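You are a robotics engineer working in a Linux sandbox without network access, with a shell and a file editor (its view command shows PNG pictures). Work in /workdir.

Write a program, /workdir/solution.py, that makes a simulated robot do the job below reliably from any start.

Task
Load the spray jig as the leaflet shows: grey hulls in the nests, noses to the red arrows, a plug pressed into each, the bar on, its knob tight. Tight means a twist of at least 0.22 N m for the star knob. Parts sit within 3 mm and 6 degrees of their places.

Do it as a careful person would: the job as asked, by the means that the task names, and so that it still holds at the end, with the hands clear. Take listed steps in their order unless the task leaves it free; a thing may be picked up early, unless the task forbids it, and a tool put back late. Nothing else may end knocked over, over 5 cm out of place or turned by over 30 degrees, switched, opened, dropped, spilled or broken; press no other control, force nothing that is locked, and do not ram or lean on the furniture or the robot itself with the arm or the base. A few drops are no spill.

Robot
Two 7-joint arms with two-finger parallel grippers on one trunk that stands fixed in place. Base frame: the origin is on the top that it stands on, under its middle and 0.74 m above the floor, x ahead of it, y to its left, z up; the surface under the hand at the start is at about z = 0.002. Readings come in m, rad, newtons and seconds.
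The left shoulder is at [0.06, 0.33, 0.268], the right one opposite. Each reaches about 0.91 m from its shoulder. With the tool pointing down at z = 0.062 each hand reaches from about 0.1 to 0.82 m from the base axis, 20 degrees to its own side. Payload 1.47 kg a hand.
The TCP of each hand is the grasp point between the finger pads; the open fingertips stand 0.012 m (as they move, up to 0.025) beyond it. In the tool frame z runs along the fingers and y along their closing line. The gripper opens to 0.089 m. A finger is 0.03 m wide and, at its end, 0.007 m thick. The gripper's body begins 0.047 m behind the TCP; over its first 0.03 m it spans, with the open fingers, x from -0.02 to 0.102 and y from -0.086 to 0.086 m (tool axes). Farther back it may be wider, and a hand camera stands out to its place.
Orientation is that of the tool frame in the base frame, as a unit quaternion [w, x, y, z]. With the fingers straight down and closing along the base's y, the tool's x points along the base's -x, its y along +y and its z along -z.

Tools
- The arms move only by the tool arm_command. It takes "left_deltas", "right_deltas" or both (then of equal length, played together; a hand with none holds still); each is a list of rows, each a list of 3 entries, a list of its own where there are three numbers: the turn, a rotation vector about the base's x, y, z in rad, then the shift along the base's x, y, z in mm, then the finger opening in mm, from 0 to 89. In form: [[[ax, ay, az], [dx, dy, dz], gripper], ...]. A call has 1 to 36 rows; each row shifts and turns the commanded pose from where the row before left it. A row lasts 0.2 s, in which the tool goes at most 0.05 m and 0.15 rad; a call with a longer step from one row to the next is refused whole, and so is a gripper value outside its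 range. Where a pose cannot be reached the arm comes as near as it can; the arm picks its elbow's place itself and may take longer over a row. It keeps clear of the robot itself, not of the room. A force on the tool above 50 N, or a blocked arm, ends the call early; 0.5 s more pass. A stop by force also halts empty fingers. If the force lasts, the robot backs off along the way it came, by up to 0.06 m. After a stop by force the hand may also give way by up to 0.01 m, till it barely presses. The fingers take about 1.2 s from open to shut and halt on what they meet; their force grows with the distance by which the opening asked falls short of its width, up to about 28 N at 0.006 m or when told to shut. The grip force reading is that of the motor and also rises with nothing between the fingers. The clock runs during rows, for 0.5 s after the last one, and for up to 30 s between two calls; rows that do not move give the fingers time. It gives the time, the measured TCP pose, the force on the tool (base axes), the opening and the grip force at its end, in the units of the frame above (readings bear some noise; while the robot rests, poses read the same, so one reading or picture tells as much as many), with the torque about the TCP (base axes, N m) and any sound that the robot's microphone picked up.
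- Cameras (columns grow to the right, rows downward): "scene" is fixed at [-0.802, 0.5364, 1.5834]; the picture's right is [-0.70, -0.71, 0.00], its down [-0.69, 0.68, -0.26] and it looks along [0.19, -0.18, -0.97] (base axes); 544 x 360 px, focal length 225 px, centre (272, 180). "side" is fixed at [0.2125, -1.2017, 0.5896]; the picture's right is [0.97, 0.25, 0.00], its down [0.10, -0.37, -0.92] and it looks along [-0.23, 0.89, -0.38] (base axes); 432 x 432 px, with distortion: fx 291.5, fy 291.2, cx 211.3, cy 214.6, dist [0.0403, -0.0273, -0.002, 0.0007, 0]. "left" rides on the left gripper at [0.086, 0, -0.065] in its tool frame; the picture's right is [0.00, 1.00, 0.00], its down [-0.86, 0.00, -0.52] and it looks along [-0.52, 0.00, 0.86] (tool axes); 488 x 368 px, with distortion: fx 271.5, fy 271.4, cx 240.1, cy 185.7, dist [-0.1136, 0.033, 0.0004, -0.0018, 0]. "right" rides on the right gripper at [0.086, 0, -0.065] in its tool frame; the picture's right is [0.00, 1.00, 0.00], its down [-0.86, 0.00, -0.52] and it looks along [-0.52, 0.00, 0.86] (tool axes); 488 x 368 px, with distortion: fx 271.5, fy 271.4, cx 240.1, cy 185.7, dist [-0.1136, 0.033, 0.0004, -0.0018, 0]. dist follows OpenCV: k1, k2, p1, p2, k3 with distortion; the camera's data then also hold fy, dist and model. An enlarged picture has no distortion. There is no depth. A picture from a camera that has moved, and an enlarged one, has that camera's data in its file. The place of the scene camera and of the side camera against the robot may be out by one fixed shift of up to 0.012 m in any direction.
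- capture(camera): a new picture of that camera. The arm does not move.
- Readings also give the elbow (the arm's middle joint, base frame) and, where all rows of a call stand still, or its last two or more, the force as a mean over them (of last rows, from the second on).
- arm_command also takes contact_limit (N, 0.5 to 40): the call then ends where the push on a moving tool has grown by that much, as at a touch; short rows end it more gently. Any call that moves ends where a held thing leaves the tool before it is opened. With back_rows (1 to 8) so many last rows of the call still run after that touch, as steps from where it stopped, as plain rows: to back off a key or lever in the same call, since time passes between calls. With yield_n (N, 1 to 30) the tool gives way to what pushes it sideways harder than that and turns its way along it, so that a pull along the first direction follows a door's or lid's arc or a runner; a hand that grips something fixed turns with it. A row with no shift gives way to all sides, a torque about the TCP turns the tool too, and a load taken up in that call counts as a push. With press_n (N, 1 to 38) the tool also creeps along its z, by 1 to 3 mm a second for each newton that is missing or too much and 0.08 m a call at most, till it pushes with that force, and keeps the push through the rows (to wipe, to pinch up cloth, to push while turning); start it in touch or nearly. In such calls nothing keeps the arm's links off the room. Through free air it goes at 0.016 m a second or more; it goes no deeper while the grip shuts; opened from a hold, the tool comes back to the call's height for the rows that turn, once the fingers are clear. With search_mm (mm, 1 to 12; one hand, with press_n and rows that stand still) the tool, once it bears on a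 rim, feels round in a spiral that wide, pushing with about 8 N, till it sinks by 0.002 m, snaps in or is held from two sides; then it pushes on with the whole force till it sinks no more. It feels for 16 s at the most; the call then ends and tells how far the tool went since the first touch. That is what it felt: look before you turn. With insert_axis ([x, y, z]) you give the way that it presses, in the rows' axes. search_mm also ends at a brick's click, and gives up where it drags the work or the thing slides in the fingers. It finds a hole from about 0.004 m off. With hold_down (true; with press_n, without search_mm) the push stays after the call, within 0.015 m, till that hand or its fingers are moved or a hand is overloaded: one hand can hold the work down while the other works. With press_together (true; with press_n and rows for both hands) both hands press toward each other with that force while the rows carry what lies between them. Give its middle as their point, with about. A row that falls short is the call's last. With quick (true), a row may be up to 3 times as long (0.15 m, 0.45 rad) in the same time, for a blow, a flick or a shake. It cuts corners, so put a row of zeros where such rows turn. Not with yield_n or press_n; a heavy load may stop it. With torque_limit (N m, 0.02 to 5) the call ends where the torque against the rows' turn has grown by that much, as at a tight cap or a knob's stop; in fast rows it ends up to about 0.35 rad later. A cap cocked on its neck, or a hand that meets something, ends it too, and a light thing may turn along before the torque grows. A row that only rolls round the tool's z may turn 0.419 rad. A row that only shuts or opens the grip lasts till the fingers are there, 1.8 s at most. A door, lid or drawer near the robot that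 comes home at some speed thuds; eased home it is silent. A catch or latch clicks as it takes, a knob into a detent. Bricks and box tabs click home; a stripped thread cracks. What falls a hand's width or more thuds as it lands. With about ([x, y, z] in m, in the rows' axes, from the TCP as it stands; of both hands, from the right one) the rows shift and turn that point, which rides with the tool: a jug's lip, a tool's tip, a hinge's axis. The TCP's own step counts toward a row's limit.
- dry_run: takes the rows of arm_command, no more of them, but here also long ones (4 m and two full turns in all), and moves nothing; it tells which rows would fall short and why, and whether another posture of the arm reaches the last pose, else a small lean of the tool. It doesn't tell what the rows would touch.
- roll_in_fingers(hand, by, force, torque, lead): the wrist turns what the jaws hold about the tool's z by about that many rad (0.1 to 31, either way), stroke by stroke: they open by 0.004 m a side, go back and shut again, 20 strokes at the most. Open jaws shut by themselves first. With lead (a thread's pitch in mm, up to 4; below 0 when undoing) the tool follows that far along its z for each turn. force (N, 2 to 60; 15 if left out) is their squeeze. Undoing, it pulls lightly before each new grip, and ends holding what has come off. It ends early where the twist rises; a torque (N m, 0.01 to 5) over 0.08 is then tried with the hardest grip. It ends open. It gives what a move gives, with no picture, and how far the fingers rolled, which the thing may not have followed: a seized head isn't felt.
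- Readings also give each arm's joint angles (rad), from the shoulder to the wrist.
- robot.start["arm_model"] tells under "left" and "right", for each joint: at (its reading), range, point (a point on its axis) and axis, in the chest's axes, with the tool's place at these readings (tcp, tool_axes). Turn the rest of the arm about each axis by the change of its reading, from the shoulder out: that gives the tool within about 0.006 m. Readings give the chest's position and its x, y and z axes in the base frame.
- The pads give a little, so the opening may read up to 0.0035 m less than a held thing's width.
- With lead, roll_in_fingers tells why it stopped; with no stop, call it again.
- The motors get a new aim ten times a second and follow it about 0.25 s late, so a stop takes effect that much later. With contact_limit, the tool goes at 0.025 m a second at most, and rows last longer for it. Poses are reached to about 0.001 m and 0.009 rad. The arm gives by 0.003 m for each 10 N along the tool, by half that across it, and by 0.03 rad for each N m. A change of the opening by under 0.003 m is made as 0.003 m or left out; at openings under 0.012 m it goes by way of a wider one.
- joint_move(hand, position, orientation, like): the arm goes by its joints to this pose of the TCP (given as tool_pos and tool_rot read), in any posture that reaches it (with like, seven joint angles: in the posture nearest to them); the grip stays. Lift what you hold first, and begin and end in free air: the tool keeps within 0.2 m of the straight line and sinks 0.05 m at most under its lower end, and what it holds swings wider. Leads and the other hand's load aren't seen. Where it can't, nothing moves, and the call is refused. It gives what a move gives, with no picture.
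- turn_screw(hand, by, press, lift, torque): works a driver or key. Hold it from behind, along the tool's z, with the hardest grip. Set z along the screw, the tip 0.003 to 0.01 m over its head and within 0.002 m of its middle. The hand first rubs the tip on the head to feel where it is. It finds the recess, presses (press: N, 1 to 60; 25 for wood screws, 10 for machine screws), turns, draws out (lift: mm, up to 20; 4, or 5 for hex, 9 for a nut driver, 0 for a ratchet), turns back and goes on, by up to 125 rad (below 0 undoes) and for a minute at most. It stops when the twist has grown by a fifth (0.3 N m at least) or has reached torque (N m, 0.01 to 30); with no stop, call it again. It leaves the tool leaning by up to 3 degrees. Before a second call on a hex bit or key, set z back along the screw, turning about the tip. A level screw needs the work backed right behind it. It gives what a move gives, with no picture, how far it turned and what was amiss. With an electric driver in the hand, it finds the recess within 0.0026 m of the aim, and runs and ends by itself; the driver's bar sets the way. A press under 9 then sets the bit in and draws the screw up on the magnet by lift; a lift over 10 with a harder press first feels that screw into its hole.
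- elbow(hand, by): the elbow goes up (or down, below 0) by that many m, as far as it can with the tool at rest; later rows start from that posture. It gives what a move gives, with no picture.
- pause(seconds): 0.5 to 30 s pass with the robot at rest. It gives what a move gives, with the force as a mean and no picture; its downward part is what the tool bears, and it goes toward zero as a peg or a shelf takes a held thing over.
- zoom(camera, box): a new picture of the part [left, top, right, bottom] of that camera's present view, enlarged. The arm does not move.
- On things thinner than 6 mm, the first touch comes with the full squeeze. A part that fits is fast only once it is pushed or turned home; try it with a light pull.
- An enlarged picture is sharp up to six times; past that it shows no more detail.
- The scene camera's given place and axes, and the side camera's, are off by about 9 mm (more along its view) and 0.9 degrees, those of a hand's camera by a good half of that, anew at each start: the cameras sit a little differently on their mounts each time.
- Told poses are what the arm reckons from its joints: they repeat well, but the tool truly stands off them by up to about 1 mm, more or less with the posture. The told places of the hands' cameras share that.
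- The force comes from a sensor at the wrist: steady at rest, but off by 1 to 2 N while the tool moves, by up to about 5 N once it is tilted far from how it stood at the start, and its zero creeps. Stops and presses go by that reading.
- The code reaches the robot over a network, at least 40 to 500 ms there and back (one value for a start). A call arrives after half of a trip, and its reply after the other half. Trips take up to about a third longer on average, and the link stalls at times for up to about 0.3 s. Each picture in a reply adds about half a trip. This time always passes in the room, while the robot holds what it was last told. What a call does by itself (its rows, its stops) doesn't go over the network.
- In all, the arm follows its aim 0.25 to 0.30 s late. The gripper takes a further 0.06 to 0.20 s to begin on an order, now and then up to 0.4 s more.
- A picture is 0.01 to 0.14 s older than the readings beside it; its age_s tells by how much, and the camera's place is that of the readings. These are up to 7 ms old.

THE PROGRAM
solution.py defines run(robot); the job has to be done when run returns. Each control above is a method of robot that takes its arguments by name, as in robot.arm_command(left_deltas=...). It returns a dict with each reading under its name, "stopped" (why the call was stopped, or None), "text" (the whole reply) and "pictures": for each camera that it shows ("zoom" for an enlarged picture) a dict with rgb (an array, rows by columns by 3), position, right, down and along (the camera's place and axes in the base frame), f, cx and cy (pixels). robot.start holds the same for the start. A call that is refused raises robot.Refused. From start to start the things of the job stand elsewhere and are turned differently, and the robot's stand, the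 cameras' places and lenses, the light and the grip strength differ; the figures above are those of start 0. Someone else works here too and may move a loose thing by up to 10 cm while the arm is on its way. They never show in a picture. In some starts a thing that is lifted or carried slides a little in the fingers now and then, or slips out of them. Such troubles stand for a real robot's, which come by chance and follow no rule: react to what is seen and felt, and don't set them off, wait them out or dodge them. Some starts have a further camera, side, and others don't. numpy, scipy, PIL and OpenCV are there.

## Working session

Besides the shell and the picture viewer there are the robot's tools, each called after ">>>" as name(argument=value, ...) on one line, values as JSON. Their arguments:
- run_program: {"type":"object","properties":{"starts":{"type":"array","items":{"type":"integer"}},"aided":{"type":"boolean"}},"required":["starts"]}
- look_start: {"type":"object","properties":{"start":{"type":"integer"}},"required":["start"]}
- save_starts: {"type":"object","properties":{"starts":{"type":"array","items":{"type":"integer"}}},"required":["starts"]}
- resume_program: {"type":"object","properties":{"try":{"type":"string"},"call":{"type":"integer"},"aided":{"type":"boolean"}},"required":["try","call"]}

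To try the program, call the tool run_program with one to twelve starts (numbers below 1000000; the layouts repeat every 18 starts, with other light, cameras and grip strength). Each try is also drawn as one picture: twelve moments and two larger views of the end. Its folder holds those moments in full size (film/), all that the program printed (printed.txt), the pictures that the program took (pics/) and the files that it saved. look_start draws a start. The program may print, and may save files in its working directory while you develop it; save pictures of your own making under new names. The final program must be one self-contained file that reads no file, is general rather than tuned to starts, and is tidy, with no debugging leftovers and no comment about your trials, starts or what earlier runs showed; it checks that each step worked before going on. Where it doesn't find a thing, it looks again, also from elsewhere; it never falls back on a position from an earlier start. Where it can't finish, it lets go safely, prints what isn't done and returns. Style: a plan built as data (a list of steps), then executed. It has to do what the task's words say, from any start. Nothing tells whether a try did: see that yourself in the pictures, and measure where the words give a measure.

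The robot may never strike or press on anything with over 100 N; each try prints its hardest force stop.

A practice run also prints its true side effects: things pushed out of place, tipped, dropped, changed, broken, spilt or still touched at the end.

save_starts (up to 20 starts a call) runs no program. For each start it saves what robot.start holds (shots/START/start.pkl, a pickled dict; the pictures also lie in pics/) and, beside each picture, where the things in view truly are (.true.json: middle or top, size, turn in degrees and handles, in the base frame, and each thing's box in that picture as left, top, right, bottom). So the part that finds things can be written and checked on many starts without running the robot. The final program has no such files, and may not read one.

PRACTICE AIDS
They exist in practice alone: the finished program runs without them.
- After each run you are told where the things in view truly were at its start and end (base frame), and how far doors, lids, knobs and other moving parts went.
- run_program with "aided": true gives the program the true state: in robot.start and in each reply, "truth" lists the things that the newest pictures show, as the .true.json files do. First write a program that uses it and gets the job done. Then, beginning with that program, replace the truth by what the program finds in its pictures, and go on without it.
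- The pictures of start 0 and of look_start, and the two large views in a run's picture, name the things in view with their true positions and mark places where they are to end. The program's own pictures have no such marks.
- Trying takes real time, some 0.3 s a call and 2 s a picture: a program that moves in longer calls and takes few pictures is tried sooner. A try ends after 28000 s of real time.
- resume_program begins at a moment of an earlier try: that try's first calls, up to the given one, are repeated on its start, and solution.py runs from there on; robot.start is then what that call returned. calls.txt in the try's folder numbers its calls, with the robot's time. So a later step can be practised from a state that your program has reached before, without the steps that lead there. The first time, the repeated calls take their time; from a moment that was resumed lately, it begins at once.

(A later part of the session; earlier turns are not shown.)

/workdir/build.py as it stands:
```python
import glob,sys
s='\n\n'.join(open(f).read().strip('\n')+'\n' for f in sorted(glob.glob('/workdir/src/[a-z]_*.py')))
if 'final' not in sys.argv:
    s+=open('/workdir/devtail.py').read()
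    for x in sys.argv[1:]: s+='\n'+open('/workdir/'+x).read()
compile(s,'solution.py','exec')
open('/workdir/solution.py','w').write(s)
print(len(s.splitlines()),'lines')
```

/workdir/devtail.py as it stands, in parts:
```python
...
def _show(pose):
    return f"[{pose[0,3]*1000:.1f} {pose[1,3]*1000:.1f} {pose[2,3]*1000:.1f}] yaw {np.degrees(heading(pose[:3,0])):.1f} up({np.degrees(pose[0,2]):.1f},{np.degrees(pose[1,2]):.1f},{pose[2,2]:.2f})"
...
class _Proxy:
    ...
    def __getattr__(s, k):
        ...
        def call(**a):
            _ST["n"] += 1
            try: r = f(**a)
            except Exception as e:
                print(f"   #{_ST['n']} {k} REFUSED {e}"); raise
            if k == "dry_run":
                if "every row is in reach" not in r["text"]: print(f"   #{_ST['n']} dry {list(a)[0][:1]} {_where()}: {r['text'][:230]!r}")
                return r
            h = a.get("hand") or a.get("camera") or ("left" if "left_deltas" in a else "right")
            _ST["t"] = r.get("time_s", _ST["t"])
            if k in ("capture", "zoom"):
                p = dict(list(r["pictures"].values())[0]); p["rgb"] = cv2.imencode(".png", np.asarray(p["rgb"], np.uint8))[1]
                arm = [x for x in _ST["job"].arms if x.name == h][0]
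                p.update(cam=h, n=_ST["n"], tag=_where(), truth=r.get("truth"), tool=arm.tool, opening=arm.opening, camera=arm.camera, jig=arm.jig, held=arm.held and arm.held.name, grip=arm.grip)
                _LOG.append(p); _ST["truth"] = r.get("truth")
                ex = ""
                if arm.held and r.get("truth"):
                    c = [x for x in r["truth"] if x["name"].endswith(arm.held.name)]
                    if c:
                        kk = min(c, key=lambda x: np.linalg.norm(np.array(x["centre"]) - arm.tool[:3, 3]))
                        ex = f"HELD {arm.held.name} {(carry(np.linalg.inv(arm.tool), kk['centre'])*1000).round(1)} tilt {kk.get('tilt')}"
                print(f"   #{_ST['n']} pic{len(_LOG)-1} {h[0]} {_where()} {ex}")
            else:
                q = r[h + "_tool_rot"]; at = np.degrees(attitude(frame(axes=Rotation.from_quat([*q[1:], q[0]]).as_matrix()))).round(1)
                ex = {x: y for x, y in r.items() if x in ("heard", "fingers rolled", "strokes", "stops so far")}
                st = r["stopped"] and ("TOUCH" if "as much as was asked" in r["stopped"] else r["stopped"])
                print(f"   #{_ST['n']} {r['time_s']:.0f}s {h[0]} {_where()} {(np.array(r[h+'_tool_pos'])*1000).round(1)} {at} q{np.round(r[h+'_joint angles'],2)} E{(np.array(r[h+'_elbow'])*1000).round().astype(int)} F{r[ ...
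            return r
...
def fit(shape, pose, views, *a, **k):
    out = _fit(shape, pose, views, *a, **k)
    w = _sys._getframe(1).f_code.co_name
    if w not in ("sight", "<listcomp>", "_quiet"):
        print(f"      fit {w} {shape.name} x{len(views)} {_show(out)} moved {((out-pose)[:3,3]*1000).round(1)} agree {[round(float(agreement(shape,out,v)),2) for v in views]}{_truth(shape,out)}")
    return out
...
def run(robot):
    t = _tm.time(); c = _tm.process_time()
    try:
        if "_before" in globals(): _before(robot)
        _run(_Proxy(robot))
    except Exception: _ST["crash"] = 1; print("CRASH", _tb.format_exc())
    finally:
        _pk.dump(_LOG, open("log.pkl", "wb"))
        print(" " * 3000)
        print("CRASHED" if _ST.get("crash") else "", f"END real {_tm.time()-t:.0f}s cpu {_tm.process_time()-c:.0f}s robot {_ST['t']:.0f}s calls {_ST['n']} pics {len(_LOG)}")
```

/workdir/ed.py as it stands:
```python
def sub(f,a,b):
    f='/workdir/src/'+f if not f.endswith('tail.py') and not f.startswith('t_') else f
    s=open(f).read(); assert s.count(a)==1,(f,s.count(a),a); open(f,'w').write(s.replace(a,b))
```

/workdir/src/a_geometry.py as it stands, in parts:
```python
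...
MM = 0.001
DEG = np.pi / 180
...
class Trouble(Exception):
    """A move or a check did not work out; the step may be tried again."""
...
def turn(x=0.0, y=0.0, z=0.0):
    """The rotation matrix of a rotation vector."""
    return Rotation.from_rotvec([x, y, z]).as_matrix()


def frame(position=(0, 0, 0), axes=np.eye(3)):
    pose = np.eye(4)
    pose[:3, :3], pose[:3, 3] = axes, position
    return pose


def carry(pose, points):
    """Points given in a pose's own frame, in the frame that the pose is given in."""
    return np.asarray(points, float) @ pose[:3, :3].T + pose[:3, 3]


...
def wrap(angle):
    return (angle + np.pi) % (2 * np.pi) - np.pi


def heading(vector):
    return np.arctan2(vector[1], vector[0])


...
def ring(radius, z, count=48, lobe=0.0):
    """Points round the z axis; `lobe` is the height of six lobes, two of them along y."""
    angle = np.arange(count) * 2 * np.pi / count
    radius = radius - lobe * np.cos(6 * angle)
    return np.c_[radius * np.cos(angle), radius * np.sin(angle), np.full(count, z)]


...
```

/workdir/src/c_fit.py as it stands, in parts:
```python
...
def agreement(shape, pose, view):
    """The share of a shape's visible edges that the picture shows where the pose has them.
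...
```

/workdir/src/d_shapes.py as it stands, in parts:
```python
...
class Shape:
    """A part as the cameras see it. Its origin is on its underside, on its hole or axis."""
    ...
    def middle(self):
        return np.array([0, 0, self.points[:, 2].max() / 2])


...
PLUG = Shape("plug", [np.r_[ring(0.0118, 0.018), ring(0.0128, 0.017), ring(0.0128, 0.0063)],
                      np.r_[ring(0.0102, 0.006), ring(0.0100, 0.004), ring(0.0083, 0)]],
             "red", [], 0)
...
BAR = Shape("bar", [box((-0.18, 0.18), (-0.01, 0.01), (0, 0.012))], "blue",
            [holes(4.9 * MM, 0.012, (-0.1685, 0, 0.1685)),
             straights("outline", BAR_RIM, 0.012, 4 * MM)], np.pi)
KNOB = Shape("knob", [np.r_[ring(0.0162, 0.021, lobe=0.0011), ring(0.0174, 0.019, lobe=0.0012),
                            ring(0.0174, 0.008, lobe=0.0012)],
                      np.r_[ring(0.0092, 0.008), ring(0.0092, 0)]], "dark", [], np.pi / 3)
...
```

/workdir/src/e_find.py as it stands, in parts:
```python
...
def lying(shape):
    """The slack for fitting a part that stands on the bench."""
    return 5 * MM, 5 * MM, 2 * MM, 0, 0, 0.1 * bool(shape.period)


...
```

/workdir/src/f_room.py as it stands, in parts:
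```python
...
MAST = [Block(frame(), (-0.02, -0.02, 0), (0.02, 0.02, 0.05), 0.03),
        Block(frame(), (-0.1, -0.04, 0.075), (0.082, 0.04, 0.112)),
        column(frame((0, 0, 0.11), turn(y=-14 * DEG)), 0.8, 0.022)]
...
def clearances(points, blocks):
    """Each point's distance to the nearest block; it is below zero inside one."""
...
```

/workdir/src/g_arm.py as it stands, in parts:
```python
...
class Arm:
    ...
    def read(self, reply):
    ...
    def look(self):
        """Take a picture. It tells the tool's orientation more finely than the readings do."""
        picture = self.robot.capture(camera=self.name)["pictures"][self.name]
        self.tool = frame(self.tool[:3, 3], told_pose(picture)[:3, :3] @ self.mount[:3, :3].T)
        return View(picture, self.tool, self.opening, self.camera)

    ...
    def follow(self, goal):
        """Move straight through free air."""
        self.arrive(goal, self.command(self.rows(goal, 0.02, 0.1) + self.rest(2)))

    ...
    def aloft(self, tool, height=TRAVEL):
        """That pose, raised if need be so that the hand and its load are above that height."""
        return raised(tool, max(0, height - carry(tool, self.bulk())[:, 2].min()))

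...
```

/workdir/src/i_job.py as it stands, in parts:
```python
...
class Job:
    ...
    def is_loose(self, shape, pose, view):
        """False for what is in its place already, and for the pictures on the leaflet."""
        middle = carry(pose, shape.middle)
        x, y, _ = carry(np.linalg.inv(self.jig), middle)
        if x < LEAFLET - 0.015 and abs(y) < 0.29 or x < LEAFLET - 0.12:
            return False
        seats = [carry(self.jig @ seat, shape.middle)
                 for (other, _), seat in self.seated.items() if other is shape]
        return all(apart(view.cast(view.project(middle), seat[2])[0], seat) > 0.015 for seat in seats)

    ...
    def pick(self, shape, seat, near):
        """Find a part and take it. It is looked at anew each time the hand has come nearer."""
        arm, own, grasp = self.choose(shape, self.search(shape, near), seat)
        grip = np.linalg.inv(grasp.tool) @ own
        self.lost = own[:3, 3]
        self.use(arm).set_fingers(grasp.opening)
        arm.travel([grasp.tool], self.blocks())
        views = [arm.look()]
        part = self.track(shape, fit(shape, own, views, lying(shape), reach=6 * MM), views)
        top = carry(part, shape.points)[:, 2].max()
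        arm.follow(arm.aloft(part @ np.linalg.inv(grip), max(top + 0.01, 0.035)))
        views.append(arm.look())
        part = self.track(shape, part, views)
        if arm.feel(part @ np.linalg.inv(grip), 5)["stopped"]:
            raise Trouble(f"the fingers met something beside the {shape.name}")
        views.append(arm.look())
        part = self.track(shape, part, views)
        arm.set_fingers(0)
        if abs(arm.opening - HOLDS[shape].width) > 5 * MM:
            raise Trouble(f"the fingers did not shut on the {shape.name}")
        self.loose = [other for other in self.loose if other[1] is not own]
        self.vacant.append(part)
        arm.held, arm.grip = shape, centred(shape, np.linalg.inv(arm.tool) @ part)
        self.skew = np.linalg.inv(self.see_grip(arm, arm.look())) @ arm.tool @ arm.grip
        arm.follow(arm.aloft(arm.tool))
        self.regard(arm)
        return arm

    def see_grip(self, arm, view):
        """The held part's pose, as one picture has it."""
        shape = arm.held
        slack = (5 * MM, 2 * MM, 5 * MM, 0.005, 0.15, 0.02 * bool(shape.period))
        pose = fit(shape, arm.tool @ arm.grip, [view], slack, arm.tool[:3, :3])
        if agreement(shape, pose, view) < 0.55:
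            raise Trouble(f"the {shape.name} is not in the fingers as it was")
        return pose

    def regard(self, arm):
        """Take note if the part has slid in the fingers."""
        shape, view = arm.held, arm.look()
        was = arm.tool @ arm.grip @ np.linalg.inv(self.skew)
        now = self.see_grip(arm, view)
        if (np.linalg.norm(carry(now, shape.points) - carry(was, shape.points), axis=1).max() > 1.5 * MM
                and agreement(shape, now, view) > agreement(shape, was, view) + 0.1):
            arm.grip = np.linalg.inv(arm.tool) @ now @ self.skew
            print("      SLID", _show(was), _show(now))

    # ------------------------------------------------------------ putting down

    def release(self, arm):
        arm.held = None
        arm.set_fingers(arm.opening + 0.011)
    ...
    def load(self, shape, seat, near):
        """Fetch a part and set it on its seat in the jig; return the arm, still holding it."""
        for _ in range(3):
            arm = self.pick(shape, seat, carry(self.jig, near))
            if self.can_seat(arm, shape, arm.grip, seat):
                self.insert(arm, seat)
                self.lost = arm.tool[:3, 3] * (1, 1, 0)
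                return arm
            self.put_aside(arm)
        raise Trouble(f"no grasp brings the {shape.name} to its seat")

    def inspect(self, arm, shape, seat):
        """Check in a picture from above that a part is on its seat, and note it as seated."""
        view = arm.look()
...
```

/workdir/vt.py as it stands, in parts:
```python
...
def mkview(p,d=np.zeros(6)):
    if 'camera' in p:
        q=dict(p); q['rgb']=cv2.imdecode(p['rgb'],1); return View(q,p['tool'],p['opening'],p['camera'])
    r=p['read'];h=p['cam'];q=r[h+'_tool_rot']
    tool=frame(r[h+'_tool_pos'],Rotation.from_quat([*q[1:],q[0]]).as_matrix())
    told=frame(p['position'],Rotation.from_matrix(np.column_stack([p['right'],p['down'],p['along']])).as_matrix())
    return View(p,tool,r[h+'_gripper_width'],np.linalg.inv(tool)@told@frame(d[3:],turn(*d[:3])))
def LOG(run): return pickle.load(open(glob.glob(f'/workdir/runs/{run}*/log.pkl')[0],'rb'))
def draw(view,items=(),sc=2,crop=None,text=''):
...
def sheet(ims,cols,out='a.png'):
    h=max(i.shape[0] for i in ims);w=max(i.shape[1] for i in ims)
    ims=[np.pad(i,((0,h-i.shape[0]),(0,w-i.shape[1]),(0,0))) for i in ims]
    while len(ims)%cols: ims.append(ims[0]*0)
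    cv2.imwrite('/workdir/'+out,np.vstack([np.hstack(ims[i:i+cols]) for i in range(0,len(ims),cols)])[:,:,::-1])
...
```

```bash
cd /workdir; python3 - <<'E'
from ed import sub
sub('d_shapes.py','''KNOB = Shape("knob", [np.r_[ring(0.0162, 0.021, lobe=0.0011), ring(0.0174, 0.019, lobe=0.0012),
                            ring(0.0174, 0.008, lobe=0.0012)],''','''KNOB = Shape("knob", [np.r_[ring(0.0159, 0.021, lobe=0.0011), ring(0.0171, 0.019, lobe=0.0012),
                            ring(0.0171, 0.008, lobe=0.0012)],''')
sub('i_job.py','''        self.skew = np.linalg.inv(self.see_grip(arm, arm.look())) @ arm.tool @ arm.grip
''','')
sub('i_job.py','''    def see_grip(self, arm, view):
        """The held part's pose, as one picture has it."""
        shape = arm.held
        slack = (5 * MM, 2 * MM, 5 * MM, 0.005, 0.15, 0.02 * bool(shape.period))
        pose = fit(shape, arm.tool @ arm.grip, [view], slack, arm.tool[:3, :3])
        if agreement(shape, pose, view) < 0.55:
            raise Trouble(f"the {shape.name} is not in the fingers as it was")
        return pose

    def regard(self, arm):
        """Take note if the part has slid in the fingers."""
        shape, view = arm.held, arm.look()
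        was = arm.tool @ arm.grip @ np.linalg.inv(self.skew)
        now = self.see_grip(arm, view)
        if (np.linalg.norm(carry(now, shape.points) - carry(was, shape.points), axis=1).max() > 1.5 * MM
                and agreement(shape, now, view) > agreement(shape, was, view) + 0.1):
            arm.grip = np.linalg.inv(arm.tool) @ now @ self.skew
            print("      SLID", _show(was), _show(now))
''','''    def regard(self, arm):
        """Look at the held part, and take note if it has slid in the fingers."""
        shape, view = arm.held, arm.look()
        was = arm.tool @ arm.grip
        slack = (1 * MM, 0.5 * MM, 5 * MM, 0.005, 0.05, 0.01 * bool(shape.period))
        now = fit(shape, was, [view], slack, turn(z=heading(arm.tool[:3, 1]) + np.pi / 2))
        before, after = (agreement(shape, pose, view) for pose in (was, now))
        if max(before, after) < 0.4:
            raise Trouble(f"the {shape.name} is not in the fingers as it was")
        moved = np.linalg.norm(carry(now, shape.points) - carry(was, shape.points), axis=1).max()
        if moved > 1.2 * MM and after > before + 0.15:
            arm.grip = np.linalg.inv(arm.tool) @ now
            print("      SLID", _show(was), _show(now), before, after)
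''')
sub('i_job.py','''        seats = [carry(self.jig @ seat, shape.middle)''','''        if clearances(middle[None], MAST)[0] < 0.012:
            return False
        seats = [carry(self.jig @ seat, shape.middle)''')
sub('i_job.py','''        for _ in range(3):
            reply = arm.read(self.robot.roll_in_fingers(hand=arm.name, by=25, force=15, torque=0.32, lead=1.25))
            if reply["stopped"]:
                break
        arm.asked, arm.aim = arm.opening, arm.tool
        arm.follow(arm.aloft(arm.tool))
''','''        for _ in range(3):
            reply = arm.read(self.robot.roll_in_fingers(hand=arm.name, by=25, force=15, torque=0.32, lead=1.25))
            print("      ROLL", repr(reply["text"]))
            if reply["stopped"]:
                break
        reply = arm.read(self.robot.roll_in_fingers(hand=arm.name, by=2, force=15, torque=0.32, lead=1.25))
        print("      ROLL", repr(reply["text"]))
        arm.asked, arm.aim = arm.opening, arm.tool
        arm.follow(arm.aloft(arm.tool))
        self.inspect(arm, KNOB, frame((0, 0, 0.055)))
''')
s=open('devtail.py').read()
s=s.replace("tilt {kk.get('tilt')}\"","tilt {kk.get('tilt')} dyaw {np.degrees(wrap(kk['yaw']*DEG-heading(arm.tool[:3,1]))):.0f}\"")
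s=s.replace('print(" " * 3000)','print("\\n" * 3000)')
open('devtail.py','w').write(s)
E
python3 build.py; cat > S <<'E'
#!/bin/bash
# summary of a run
for d in runs/$1_*; do echo "== $d $(tail -1 $d/printed.txt)"; grep -v "^ " $d/printed.txt | grep -v "^$" | grep -v "^done" | cut -c1-150; grep -c SLID $d/printed.txt | sed 's/^/   SLID /' | grep -v " 0"; done
E
chmod +x S
```

```text
1318 lines
```

>>> run_program(starts=[18,19,20,21,22,23], aided=true)

```text
start 18: the program ran to its end; ended at 739 s after 386 calls; force stops 0; side effects: none; picture: runs/024_start18/film.png
truly, at the start (base frame, m): primed hull middle [0.313, 0.486, 0.017], turned -70.0 degrees; primed hull middle [0.338, 0.408, 0.017], turned -75.0 degrees; primed hull middle [0.456, -0.237, 0.017], turned 100.0 degrees; primed hull middle [0.468, -0.318, 0.017], turned -84.0 degrees; clamp bar middle [0.438, 0.065, 0.008], turned -96.0 degrees; masking plug middle [0.224, 0.372, 0.015], turned -72.0 degrees; masking plug middle [0.338, -0.254, 0.015], turned -82.0 degrees; masking plug middle [0.349, -0.335, 0.015], turned -82.0 degrees; star knob middle [0.158, -0.115, 0.011], turned 157.0 degrees; leaflet middle [0.599, 0.06, 0.133], turned -91.0 degrees; blue kitting tray middle [0.283, 0.434, 0.007], turned -72.0 degrees; blue kitting tray middle [0.418, -0.284, 0.007], turned -82.0 degrees
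truly, at the end (base frame, m): primed hull middle [0.319, 0.18, 0.021], turned -90.0 degrees; primed hull middle [0.32, 0.105, 0.021], turned -90.0 degrees; primed hull middle [0.319, -0.059, 0.021], turned -90.0 degrees; primed hull middle [0.32, 0.015, 0.021], turned -90.0 degrees; clamp bar middle [0.316, 0.059, 0.048], turned -90.0 degrees; masking plug middle [0.315, 0.18, 0.033], turned -130.0 degrees; masking plug middle [0.316, 0.105, 0.033], turned -102.0 degrees; masking plug middle [0.315, -0.059, 0.033], turned -19.0 degrees; star knob middle [0.315, 0.06, 0.065], turned 149.0 degrees; blue kitting tray middle [0.283, 0.434, 0.007], turned -72.0 degrees; blue kitting tray middle [0.418, -0.284, 0.007], turned -82.0 degrees; shipping label middle [0.209, -0.66, 0.075], turned -90.0 degrees; label feeder middle [0.235, -0.66, 0.038], turned -90.0 degrees















































































































































































































































































































































































































































































































































































































































































































































































































































































































































































































































































































































































































































































































































































































































































































































































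































































































































































































































































































































































































































































































































































































































































































































































































































































































































































 END real 877s cpu 52s robot 739s calls 386 pics 134

start 19: the program ran to its end; ended at 447 s after 264 calls; force stops 0; side effects: none; picture: runs/024_start19/film.png
truly, at the start (base frame, m): primed hull middle [0.37, 0.366, 0.017], turned -111.0 degrees; primed hull middle [0.338, 0.291, 0.017], turned -116.0 degrees; primed hull middle [0.38, -0.288, 0.017], turned 103.0 degrees; primed hull middle [0.395, -0.369, 0.017], turned -81.0 degrees; clamp bar middle [0.455, -0.004, 0.008], turned -87.0 degrees; masking plug middle [0.259, 0.413, 0.015], turned -113.0 degrees; masking plug middle [0.227, 0.338, 0.015], turned -113.0 degrees; masking plug middle [0.262, -0.311, 0.015], turned -79.0 degrees; masking plug middle [0.277, -0.391, 0.015], turned -79.0 degrees; star knob middle [0.022, -0.182, 0.011], turned 49.0 degrees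; leaflet middle [0.598, 0.01, 0.133], turned -90.0 degrees; blue kitting tray middle [0.343, -0.337, 0.007], turned -79.0 degrees; blue kitting tray middle [0.312, 0.346, 0.007], turned -113.0 degrees
truly, at the end (base frame, m): primed hull middle [0.321, 0.129, 0.021], turned -90.0 degrees; primed hull middle [0.321, 0.055, 0.021], turned -90.0 degrees; primed hull middle [0.319, -0.035, 0.021], turned -90.0 degrees; primed hull middle [0.319, -0.109, 0.021], turned -90.0 degrees; clamp bar middle [0.315, 0.009, 0.048], turned -90.0 degrees; masking plug middle [0.317, 0.055, 0.033], turned 157.0 degrees; masking plug middle [0.317, 0.129, 0.033], turned -143.0 degrees; masking plug middle [0.315, -0.035, 0.033], turned -19.0 degrees; masking plug middle [0.315, -0.109, 0.033], turned -22.0 degrees; star knob middle [0.072, -0.239, 0.011], turned 56.0 degrees; blue kitting tray middle [0.343, -0.337, 0.007], turned -79.0 degrees; blue kitting tray middle [0.312, 0.346, 0.007], turned -113.0 degrees; shipping label middle [0.209, -0.71, 0.075], turned -90.0 degrees; label feeder middle [0.235, -0.71, 0.038], turned -90.0 degrees





























































































































































































































































































































































































































































































































































































































































































































































































































































































































































































































































































































































































































































































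


















































































































































































































































































































































































































































































































































































































































































































































































































































































































































































































































































































































































































































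 END real 539s cpu 28s robot 447s calls 264 pics 90

start 20: the program ran to its end; ended at 646 s after 357 calls; force stops 0; side effects: none; picture: runs/024_start20/film.png
truly, at the start (base frame, m): primed hull middle [0.367, 0.358, 0.017], turned -63.0 degrees; primed hull middle [0.402, 0.283, 0.017], turned -68.0 degrees; primed hull middle [0.344, -0.356, 0.017], turned 97.0 degrees; primed hull middle [0.351, -0.438, 0.017], turned -87.0 degrees; clamp bar middle [0.485, -0.109, 0.008], turned -89.0 degrees; masking plug middle [0.224, -0.366, 0.015], turned -85.0 degrees; masking plug middle [0.231, -0.448, 0.015], turned -85.0 degrees; star knob middle [0.224, 0.022, 0.012], turned -175.0 degrees; leaflet middle [0.647, 0.0, 0.133], turned -89.0 degrees; blue kitting tray middle [0.303, -0.401, 0.007], turned -85.0 degrees; blue kitting tray middle [0.344, 0.302, 0.007], turned -65.0 degrees
truly, at the end (base frame, m): primed hull middle [0.37, 0.005, 0.021], turned -90.0 degrees; primed hull middle [0.371, 0.079, 0.021], turned -90.0 degrees; primed hull middle [0.37, -0.085, 0.021], turned -90.0 degrees; primed hull middle [0.37, -0.16, 0.021], turned -90.0 degrees; clamp bar middle [0.365, -0.039, 0.048], turned -90.0 degrees; masking plug middle [0.367, 0.079, 0.033], turned -88.0 degrees; masking plug middle [0.366, -0.16, 0.033], turned -54.0 degrees; masking plug middle [0.366, -0.085, 0.033], turned -27.0 degrees; blue kitting tray middle [0.344, 0.302, 0.007], turned -65.0 degrees; blue kitting tray middle [0.303, -0.401, 0.007], turned -85.0 degrees; shipping label middle [0.259, -0.76, 0.075], turned -90.0 degrees; label feeder middle [0.285, -0.76, 0.038], turned -90.0 degrees





























































































































































































































































































































































































































































































































































































































































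

















































































































































































































































































































































































































































































































































































































































































































































































































































































































































































































































































































































































































































































































































































































































































































































































































































































































































































































































































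 END real 742s cpu 42s robot 646s calls 357 pics 124

start 21: the program ran to its end; ended at 451 s after 329 calls; force stops 0; side effects: none; picture: runs/024_start21/film.png
truly, at the start (base frame, m): primed hull middle [0.348, 0.384, 0.017], turned -97.0 degrees; primed hull middle [0.335, 0.304, 0.017], turned -102.0 degrees; primed hull middle [0.355, -0.275, 0.017], turned 102.0 degrees; primed hull middle [0.369, -0.356, 0.017], turned -82.0 degrees; clamp bar middle [0.51, 0.041, 0.008], turned -91.0 degrees; masking plug middle [0.23, 0.404, 0.015], turned -99.0 degrees; masking plug middle [0.217, 0.323, 0.015], turned -99.0 degrees; masking plug middle [0.237, -0.295, 0.015], turned -80.0 degrees; masking plug middle [0.251, -0.376, 0.015], turned -80.0 degrees; star knob middle [0.178, 0.058, 0.011], turned 75.0 degrees; leaflet middle [0.643, -0.027, 0.133], turned -88.0 degrees; blue kitting tray middle [0.318, -0.323, 0.007], turned -80.0 degrees; blue kitting tray middle [0.297, 0.351, 0.007], turned -99.0 degrees
truly, at the end (base frame, m): primed hull middle [0.369, 0.129, 0.021], turned -90.0 degrees; primed hull middle [0.369, 0.055, 0.021], turned -90.0 degrees; primed hull middle [0.371, -0.036, 0.021], turned -90.0 degrees; primed hull middle [0.371, -0.11, 0.021], turned -90.0 degrees; clamp bar middle [0.365, 0.009, 0.048], turned -90.0 degrees; masking plug middle [0.365, 0.129, 0.033], turned -157.0 degrees; masking plug middle [0.365, 0.055, 0.033], turned -130.0 degrees; masking plug middle [0.367, -0.036, 0.033], turned -50.0 degrees; masking plug middle [0.367, -0.11, 0.033], turned -50.0 degrees; star knob middle [0.178, 0.058, 0.011], turned 75.0 degrees; blue kitting tray middle [0.297, 0.351, 0.007], turned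 -99.0 degrees; blue kitting tray middle [0.318, -0.323, 0.007], turned -80.0 degrees; shipping label middle [0.259, -0.71, 0.075], turned -90.0 degrees; label feeder middle [0.285, -0.71, 0.038], turned -90.0 degrees






































































































































































































































































































































































































































































































































































































































































































































































































































































































































































































































































































































































































































































































































































































































































































































































































































































































































































































































































































































































































































































































































































































































































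








































































































































































































































































 END real 588s cpu 43s robot 451s calls 329 pics 118

start 22: the program ran to its end; ended at 707 s after 310 calls; force stops 0; side effects: none; picture: runs/024_start22/film.png
truly, at the start (base frame, m): primed hull middle [0.348, 0.402, 0.017], turned -95.0 degrees; primed hull middle [0.338, 0.321, 0.017], turned -100.0 degrees; primed hull middle [0.37, -0.316, 0.017], turned 83.0 degrees; primed hull middle [0.357, -0.397, 0.017], turned -101.0 degrees; clamp bar middle [0.453, -0.014, 0.008], turned -84.0 degrees; masking plug middle [0.229, 0.417, 0.015], turned -97.0 degrees; masking plug middle [0.219, 0.335, 0.015], turned -97.0 degrees; masking plug middle [0.252, -0.297, 0.015], turned -99.0 degrees; masking plug middle [0.238, -0.378, 0.015], turned -99.0 degrees; star knob middle [0.192, -0.136, 0.012], turned -145.0 degrees; blue kitting tray middle [0.319, -0.35, 0.007], turned -99.0 degrees; leaflet middle [0.601, -0.035, 0.133], turned -90.0 degrees; blue kitting tray middle [0.299, 0.367, 0.007], turned -97.0 degrees
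truly, at the end (base frame, m): primed hull middle [0.32, 0.129, 0.021], turned -90.0 degrees; primed hull middle [0.32, 0.055, 0.021], turned -90.0 degrees; primed hull middle [0.32, -0.109, 0.021], turned -90.0 degrees; primed hull middle [0.317, -0.035, 0.021], turned -90.0 degrees; clamp bar middle [0.315, 0.009, 0.048], turned -90.0 degrees; masking plug middle [0.316, 0.129, 0.033], turned -153.0 degrees; masking plug middle [0.316, 0.055, 0.033], turned -157.0 degrees; masking plug middle [0.316, -0.109, 0.033], turned -72.0 degrees; masking plug middle [0.314, -0.035, 0.033], turned -37.0 degrees; star knob middle [0.315, 0.01, 0.065], turned -139.0 degrees; blue kitting tray middle [0.319, -0.349, 0.007], turned -99.0 degrees; blue kitting tray middle [0.299, 0.367, 0.007], turned -97.0 degrees; shipping label middle [0.209, -0.71, 0.075], turned -90.0 degrees; label feeder middle [0.235, -0.71, 0.038], turned -90.0 degrees










































































































































































































































































































































































































































































































































































































































































































































































































































































































































































































































































































































































































































































































































































































































































































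




































































































































































































































































































































































































































































































































































































































































































































































































































































































































































































































 END real 767s cpu 22s robot 707s calls 310 pics 107

start 23: the program ran to its end; ended at 623 s after 338 calls; force stops 0; side effects: none; picture: runs/024_start23/film.png
truly, at the start (base frame, m): primed hull middle [0.366, 0.371, 0.017], turned -86.0 degrees; primed hull middle [0.368, 0.289, 0.017], turned -91.0 degrees; primed hull middle [0.387, -0.374, 0.017], turned 91.0 degrees; primed hull middle [0.385, -0.456, 0.017], turned -93.0 degrees; clamp bar middle [0.503, -0.081, 0.008], turned -89.0 degrees; masking plug middle [0.246, 0.367, 0.015], turned -88.0 degrees; masking plug middle [0.248, 0.285, 0.015], turned -88.0 degrees; masking plug middle [0.267, -0.371, 0.015], turned -91.0 degrees; masking plug middle [0.265, -0.453, 0.015], turned -91.0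 degrees; star knob middle [0.125, 0.032, 0.011], turned 24.0 degrees; blue kitting tray middle [0.322, 0.328, 0.007], turned -88.0 degrees; leaflet middle [0.641, -0.12, 0.133], turned -91.0 degrees; blue kitting tray middle [0.341, -0.414, 0.007], turned -91.0 degrees
truly, at the end (base frame, m): primed hull middle [0.369, 0.005, 0.021], turned -90.0 degrees; primed hull middle [0.37, 0.079, 0.021], turned -90.0 degrees; primed hull middle [0.37, -0.085, 0.021], turned -90.0 degrees; primed hull middle [0.369, -0.16, 0.021], turned -90.0 degrees; clamp bar middle [0.365, -0.039, 0.048], turned -90.0 degrees; masking plug middle [0.365, 0.005, 0.033], turned -148.0 degrees; masking plug middle [0.366, 0.079, 0.033], turned -118.0 degrees; masking plug middle [0.366, -0.085, 0.033], turned -62.0 degrees; masking plug middle [0.365, -0.16, 0.033], turned -32.0 degrees; star knob middle [0.365, -0.04, 0.065], turned 33.0 degrees; blue kitting tray middle [0.341, -0.414, 0.007], turned -91.0 degrees; blue kitting tray middle [0.322, 0.328, 0.007], turned -88.0 degrees; shipping label middle [0.259, -0.76, 0.075], turned -90.0 degrees; label feeder middle [0.285, -0.76, 0.038], turned -90.0 degrees; green model box middle [0.074, -0.72, 0.021], turned -2.0 degrees

























































































































































































































































































































































































































































































































































































































































































































































































































































































































































































































































































































































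





















































































































































































































































































































































































































































































































































































































































































































































































































































































































































































































































































































































































































































































































































































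 END real 758s cpu 40s robot 623s calls 338 pics 120
```

```bash
cd /workdir; sed -i 's/print("\\n" \* 3000)/print("-" * 3000)/' devtail.py; ./S 024; grep -h -A1 -B1 ROLL runs/024_start18/printed.txt | cut -c1-700
```

```text
== runs/024_start18  END real 877s cpu 52s robot 739s calls 386 pics 134
hull in nest 4: the hull slipped out of the fingers
knob tight: the knob is not in the fingers as it was
knob tight: the knob is not on its seat
knob tight: no loose knob is to be seen
knob tight: no loose knob is to be seen
knob tight: no loose knob is to be seen
Not done: knob tight; hands clear
   SLID 5
== runs/024_start19  END real 539s cpu 28s robot 447s calls 264 pics 90
knob tight: the knob has been moved
knob tight: the left arm can't get there
knob tight: the left arm can't get there
knob tight: the left arm can't get there
knob tight: the left arm can't get there
Not done: knob tight; hands clear
   SLID 2
== runs/024_start20  END real 742s cpu 42s robot 646s calls 357 pics 124
knob tight: the knob is not on its seat
knob tight: no loose knob is to be seen
knob tight: no loose knob is to be seen
knob tight: no loose knob is to be seen
knob tight: no loose knob is to be seen
Not done: knob tight; hands clear
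   SLID 1
== runs/024_start21  END real 588s cpu 43s robot 451s calls 329 pics 118
hull in nest 1: the hull has been moved
bar on its posts: the bar is not on its seat
bar on its posts: no loose bar is to be seen
bar on its posts: no loose bar is to be seen
bar on its posts: no loose bar is to be seen
bar on its posts: no loose bar is to be seen
Not done: bar on its posts; knob tight; hands clear
== runs/024_start22  END real 767s cpu 22s robot 707s calls 310 pics 107
plug in hull 3: the plug is not in the fingers as it was
plug in hull 4: the plug is not in the fingers as it was
   SLID 3
== runs/024_start23  END real 758s cpu 40s robot 623s calls 338 pics 120
hull in nest 2: the hull has been moved
knob tight: the knob is not on its seat
knob tight: no loose knob is to be seen
knob tight: no loose knob is to be seen
knob tight: no loose knob is to be seen
knob tight: the knob is out of reach
Not done: knob tight; hands clear
   SLID 1
   #306 486s l screw_knob [314.5  59.8  93.1] [-21.    0.    0.2] q[ 0.65 -0.09  0.17  2.58  0.02  0.66 -2.71] E[ 74 308 565] F[0.1, -0.1, -0.4] w48.3  {'fingers rolled': 18.151, 'strokes': 7}
      ROLL 'time_s: 486.4\nleft_tool_pos: [0.3145, 0.0598, 0.0931]\nleft_tool_rot: [0.0, 0.182, 0.983, 0.002]\nleft_contact_force: [0.1, -0.1, -0.4]\nleft_mean force: [-0.25, 0.02, -0.46]\nleft_wrist_torque: [0.03, -0.01, 0.02]\nleft_gripper_width: 0.0483\nleft_grasp_force: 0.1\nleft_joint angles: [0.648, -0.093, 0.171, 2.576, 0.021, 0.658, -2.707]\nleft_elbow: [0.0741, 0.3081, 0.5649]\nright_tool_pos: [0.3498, -0.3708, 0.2501]\nright_tool_rot: [-0.001, 0.998, -0.069, 0.001]\nright_contact_force: [-0.4, -0.2, 0.0]\nright_mean force: [-0.38, -0.17, 0.1]\nright_wrist_torque: [0.05, -0.06, -0.01]\nright_gripper_width: 0.0596\nright_grasp_force: 0.1\nright_joint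 angles: [-0.131, -0.641, -0.007, 
   #307 552s l screw_knob [314.2  60.1  89.8] [-21.2   0.    0.1] q[ 0.6  -0.09  0.22  2.58  0.03  0.64 -2.72] E[ 75 306 564] F[-0.5, 0.0, -0.6] w48.3  {'fingers rolled': 15.708, 'strokes': 6}
      ROLL 'time_s: 551.7\nleft_tool_pos: [0.3142, 0.0601, 0.0898]\nleft_tool_rot: [0.0, 0.184, 0.983, 0.001]\nleft_contact_force: [-0.5, 0.0, -0.6]\nleft_mean force: [-0.54, 0.08, -0.63]\nleft_wrist_torque: [0.01, -0.07, 0.03]\nleft_gripper_width: 0.0483\nleft_grasp_force: 0.0\nleft_joint angles: [0.599, -0.086, 0.22, 2.583, 0.03, 0.644, -2.717]\nleft_elbow: [0.075, 0.306, 0.5639]\nright_tool_pos: [0.3498, -0.3708, 0.2501]\nright_tool_rot: [-0.001, 0.998, -0.069, 0.001]\nright_contact_force: [-0.2, -0.4, 0.0]\nright_mean force: [-0.17, -0.16, 0.15]\nright_wrist_torque: [0.07, -0.03, -0.01]\nright_gripper_width: 0.0596\nright_grasp_force: 0.0\nright_joint angles: [-0.131, -0.641, -0.007, 2.5
   #308 588s l screw_knob [314.6  59.8  88.1] [151.   -0.9  -0.1] q[ 0.43 -0.08  0.39  2.57  0.05  0.66  0.27] E[ 76 301 564] F[-0.3, 0.2, -0.6] w48.3 the twist at the wrist rose to the torque asked for {'fingers rolled': 4.032, 'strokes': 4}
      ROLL 'time_s: 588.3\nleft_tool_pos: [0.3146, 0.0598, 0.0881]\nleft_tool_rot: [-0.003, 0.968, -0.25, -0.007]\nleft_contact_force: [-0.3, 0.2, -0.6]\nleft_mean force: [-0.28, 0.26, -0.61]\nleft_wrist_torque: [-0.02, -0.05, 0.01]\nleft_gripper_width: 0.0483\nleft_grasp_force: 0.0\nleft_joint angles: [0.428, -0.075, 0.389, 2.569, 0.051, 0.658, 0.271]\nleft_elbow: [0.076, 0.3011, 0.5639]\nright_tool_pos: [0.3498, -0.3708, 0.2501]\nright_tool_rot: [-0.001, 0.998, -0.069, 0.001]\nright_contact_force: [-0.4, 0.1, 0.3]\nright_mean force: [-0.24, -0.1, 0.18]\nright_wrist_torque: [0.01, -0.06, -0.01]\nright_gripper_width: 0.0596\nright_grasp_force: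 0.1\nright_joint angles: [-0.131, -0.641, -0.009
   #309 601s l screw_knob [315.   59.6  88.1] [149.6  -0.8  -0.2] q[ 0.43 -0.07  0.39  2.57  0.05  0.66  0.25] E[ 76 301 564] F[-0.4, 0.5, -0.6] w48.3 the twist at the wrist rose to the torque asked for {'fingers rolled': 0.017, 'strokes': 2}
      ROLL 'time_s: 601.0\nleft_tool_pos: [0.315, 0.0596, 0.0881]\nleft_tool_rot: [-0.003, 0.965, -0.262, -0.006]\nleft_contact_force: [-0.4, 0.5, -0.6]\nleft_mean force: [-0.27, 0.34, -0.6]\nleft_wrist_torque: [-0.07, -0.08, 0.02]\nleft_gripper_width: 0.0483\nleft_grasp_force: 0.0\nleft_joint angles: [0.429, -0.073, 0.389, 2.569, 0.049, 0.656, 0.246]\nleft_elbow: [0.076, 0.3011, 0.5639]\nright_tool_pos: [0.3498, -0.3708, 0.2501]\nright_tool_rot: [-0.001, 0.998, -0.069, 0.001]\nright_contact_force: [-0.1, -0.1, 0.0]\nright_mean force: [-0.15, -0.11, 0.14]\nright_wrist_torque: [0.04, 0.0, -0.02]\nright_gripper_width: 0.0596\nright_grasp_force: 0.1\nright_joint angles: [-0.131, -0.641, -0.007,
   #310 602s l follow<screw_knob [314.9  59.8 101.1] [149.6  -0.8  -0.2] q[ 0.43 -0.11  0.39  2.56  0.07  0.7   0.23] E[ 66 305 565] F[-0.4, 0.3, -0.7] w48.3  
```

```bash
cd /workdir; grep -h ROLL runs/024_start18/printed.txt | sed -E 's/.*chest axes[^\\]*//' | cut -c1-500; for s in 18 19 20 21 22 23; do echo == $s; W=150 ./L 024_start$s | grep -B2 -E "SLID|not in the fingers|not on its seat" | sed -E 's/look<[a-z_<]*//; s/true \[[^]]*\]//' | grep -v "^--"; done
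```

```text
\nfingers rolled: 18.151\nstrokes: 7'
\nfingers rolled: 15.708\nstrokes: 6'
\nfingers rolled: 4.032\nstrokes: 4\nstopped: the twist at the wrist rose to the torque asked for'
\nfingers rolled: 0.017\nstrokes: 2\nstopped: the twist at the wrist rose to the torque asked for'
== 18
 #79 pic30 r  HELD hull [-22.3 0.9 20.7] tilt 4 dyaw 0
 fit regard hull x1 [315.6 15.2 12.2] yaw 179.8 up(-3.7,0.1,1.00) moved [0.6 0.3 -3.1] agree [0.97] |  yaw -90.0 tilt 4 err 
 SLID [315.0 14.9 15.2] yaw 179.9 up(-0.0,0.1,1.00) [315.6 15.2 12.2] yaw 179.8 up(-3.7,0.1,1.00) 0.3457095709570957 0.9656862745098039
 #158 pic57 r  HELD plug [-0.6 0.1 27. ] tilt 0 dyaw 10
 fit regard plug x1 [350.0 -334.8 76.0] yaw 0.7 up(0.4,0.1,1.00) moved [-0. 0.1 -2. ] agree [0.98] |  yaw -79.0 tilt 0 err 
 SLID [350.0 -334.9 78.0] yaw 0.7 up(0.3,0.1,1.00) [350.0 -334.8 76.0] yaw 0.7 up(0.4,0.1,1.00) 0.1891891891891892 0.975609756097561
 #213 pic74 l  HELD plug [13.8 -0.2 28.8] tilt 0 dyaw -12
 fit regard plug x1 [198.7 449.7 76.7] yaw 28.7 up(0.0,0.1,1.00) moved [-0.1 -0. -2. ] agree [0.67] |  yaw -72.0 tilt 0 err [
 SLID [198.8 449.8 78.7] yaw 28.7 up(0.0,0.1,1.00) [198.7 449.7 76.7] yaw 28.7 up(0.0,0.1,1.00) 0.17857142857142858 0.6721311475409836
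 #276 pic95 l  HELD knob [0.6 -0.4 22.6] tilt 0 dyaw -30
 fit regard knob x1 [314.1 60.4 62.1] yaw 119.8 up(-0.6,0.7,1.00) moved [-0.1 0.1 0.3] agree [0.29] |  yaw -170.0 tilt 0 err 
knob tight: the knob is not in the fingers as it was
 #279 pic96 l  HELD knob [2. 0.2 23.8] tilt 0 dyaw -30
 fit regard knob x1 [309.1 485.1 75.3] yaw -160.2 up(-0.1,-0.2,1.00) moved [0. -0. -2.7] agree [0.51] |  yaw -90.0 tilt 0 er
 SLID [309.1 485.1 78.0] yaw -160.3 up(-0.0,-0.2,1.00) [309.1 485.1 75.3] yaw -160.2 up(-0.1,-0.2,1.00) 0.14285714285714285 0.5076923076923077
 #302 pic104 l  HELD knob [0.4 -1. 23.5] tilt 1 dyaw -30
 fit regard knob x1 [314.3 59.2 76.0] yaw -60.4 up(-0.2,0.3,1.00) moved [-0. 0. -1.9] agree [0.63] |  yaw 180.0 tilt 1 err [-
 SLID [314.3 59.2 77.9] yaw -60.3 up(0.0,-0.1,1.00) [314.3 59.2 76.0] yaw -60.4 up(-0.2,0.3,1.00) 0.27419354838709675 0.6349206349206349
 #311 pic106 l  
 fit inspect knob x1 [314.8 60.1 54.8] yaw -178.9 moved [0.7 0.1 0. ] agree [0.27] |  yaw 149.0 tilt 0 err [-0.2 0.1 0.3]
knob tight: the knob is not on its seat
== 19
 #71 pic28 r  HELD hull [20.9 -0.1 18.3] tilt 0 dyaw -180
 fit regard hull x1 [383.2 -285.3 77.6] yaw 12.5 up(0.9,0.1,1.00) moved [-0.7 0.9 -0.5] agree [0.93] |  yaw 103.0 tilt 0 err 
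 SLID [383.9 -286.1 78.2] yaw 12.7 up(0.1,-0.2,1.00) [383.2 -285.3 77.6] yaw 12.5 up(0.9,0.1,1.00) 0.19587904736419587 0.9257425742574257
 #91 pic36 r  HELD hull [-21.9 -0.2 18.7] tilt 0 dyaw 0
 fit regard hull x1 [390.9 -367.8 78.4] yaw -171.0 up(0.1,0.1,1.00) moved [-0.6 0.9 -0.3] agree [0.98] |  yaw -81.0 tilt 0 e
 SLID [391.6 -368.7 78.6] yaw -171.1 up(0.1,0.0,1.00) [390.9 -367.8 78.4] yaw -171.0 up(0.1,0.1,1.00) 0.3415032679738562 0.9803921568627452
== 20
 #73 pic29 r  HELD hull [20.6 0. 22.3] tilt 5 dyaw -180
 fit regard hull x1 [365.5 -86.1 74.8] yaw 179.9 up(-4.7,-0.0,1.00) moved [0.7 -0.1 -3.4] agree [0.94] |  yaw -90.0 tilt 5 
 SLID [364.8 -86.1 78.2] yaw 179.9 up(-0.3,-0.0,1.00) [365.5 -86.1 74.8] yaw 179.9 up(-4.7,-0.0,1.00) 0.2605885588558856 0.941932031040942
 #248 pic87 r  
 fit inspect knob x1 [365.6 -38.9 55.1] yaw 174.0 moved [1. 1.2 0. ] agree [0.44] |  yaw 164.0 tilt 0 err [0.6 1.1 0.6]
knob tight: the knob is not on its seat
== 21
 #229 pic81 l  
 fit inspect bar x1 [364.9 7.1 43.1] yaw -90.1 moved [0.2 -2.3 0. ] agree [0.52] |  yaw -90.0 tilt 0 err [-0.1 -1.9 1.1]
bar on its posts: the bar is not on its seat
== 22
 #71 pic28 r  HELD hull [-21.9 -0.8 18.4] tilt 0 dyaw -0
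 fit regard hull x1 [352.8 -394.7 77.6] yaw 169.0 up(-0.3,0.1,1.00) moved [-0.1 1.4 -0.1] agree [0.97] |  yaw -101.0 tilt 0
 SLID [352.9 -396.2 77.7] yaw 169.1 up(-0.2,-0.0,1.00) [352.8 -394.7 77.6] yaw 169.0 up(-0.3,0.1,1.00) 0.27241102488627245 0.9696969696969697
 #91 pic36 r  HELD hull [21.1 -0.2 19.1] tilt 0 dyaw 180
 fit regard hull x1 [373.6 -314.3 77.1] yaw -7.8 up(0.7,-0.2,1.00) moved [0.1 1.3 -0.3] agree [0.95] |  yaw 82.0 tilt 0 err 
 SLID [373.4 -315.6 77.4] yaw -7.7 up(0.2,-0.2,1.00) [373.6 -314.3 77.1] yaw -7.8 up(0.7,-0.2,1.00) 0.19494246721969494 0.9465071507150715
 #128 pic49 r  HELD plug [13.3 -0.7 25.3] tilt 0 dyaw -11
 fit regard plug x1 [312.6 -36.3 25.1] yaw 59.6 up(-0.3,-0.6,1.00) moved [-0.4 0.2 0.5] agree [0.31] |  yaw -41.0 tilt 0 er
plug in hull 3: the plug is not in the fingers as it was
 #179 pic65 r  HELD plug [14.3 -0.7 24.5] tilt 0 dyaw -11
 fit regard plug x1 [314.4 -110.3 25.0] yaw 29.7 up(-0.5,-0.2,1.00) moved [-0.3 0.3 0.6] agree [0.38] |  yaw -71.0 tilt 0 e
plug in hull 4: the plug is not in the fingers as it was
 #252 pic87 l  HELD plug [12.8 0.4 28.7] tilt 0 dyaw -35
 fit regard plug x1 [229.5 416.7 76.9] yaw 28.6 up(0.3,-0.1,1.00) moved [-0. -0.2 -1.3] agree [0.72] |  yaw -95.0 tilt 0 err
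 SLID [229.5 416.9 78.2] yaw 28.6 up(0.1,-0.2,1.00) [229.5 416.7 76.9] yaw 28.6 up(0.3,-0.1,1.00) 0.3157894736842105 0.7166666666666667
== 23
 #96 pic38 r  HELD hull [-21.9 -0.2 21. ] tilt 3 dyaw 1
 fit regard hull x1 [381.0 -456.0 76.4] yaw 176.6 up(-2.2,0.3,1.00) moved [-0.1 0.1 -2. ] agree [0.97] |  yaw -93.0 tilt 3 
 SLID [381.0 -456.1 78.4] yaw 176.6 up(-0.0,0.2,1.00) [381.0 -456.0 76.4] yaw 176.6 up(-2.2,0.3,1.00) 0.4844609460946095 0.9653465346534653
 #254 pic89 r  
 fit inspect knob x1 [364.3 -37.3 54.7] yaw 179.9 moved [-0.1 2.9 0. ] agree [0.34] |  yaw 33.0 tilt 0 err [-0.7 2.7 0.2]
knob tight: the knob is not on its seat
```

```bash
cd /workdir; cat > t1.py <<'E'
exec(open('vt.py').read())
ims=[]
for run,i,shape in (('024_start18',95,KNOB),('024_start18',96,KNOB),('024_start18',106,KNOB),('024_start22',49,PLUG),('024_start23',89,KNOB),('024_start21',81,BAR)):
    L=LOG(run)
    p=L[i]; v=mkview(p)
    t=min([x for x in p['truth'] if x['name'].endswith(shape.name)],key=lambda x:np.linalg.norm(x['centre']-p['tool'][:3,3]))
    pose=p['tool']@p['grip'] if p['held'] else frame(np.array(t['centre'])-shape.middle,turn(z=heading(p['tool'][:3,0]) if shape is KNOB else np.pi/2))
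    pose=fit(shape,pose,[v],lying(shape))
    ims.append(draw(v,[(shape,pose)],sc=3 if shape is not BAR else 1,crop=(t['centre'],420),text=f"{i} {agreement(shape,pose,v):.2f}"))
sheet(ims,3)
E
python3 t1.py
```

```text
(no output)
```

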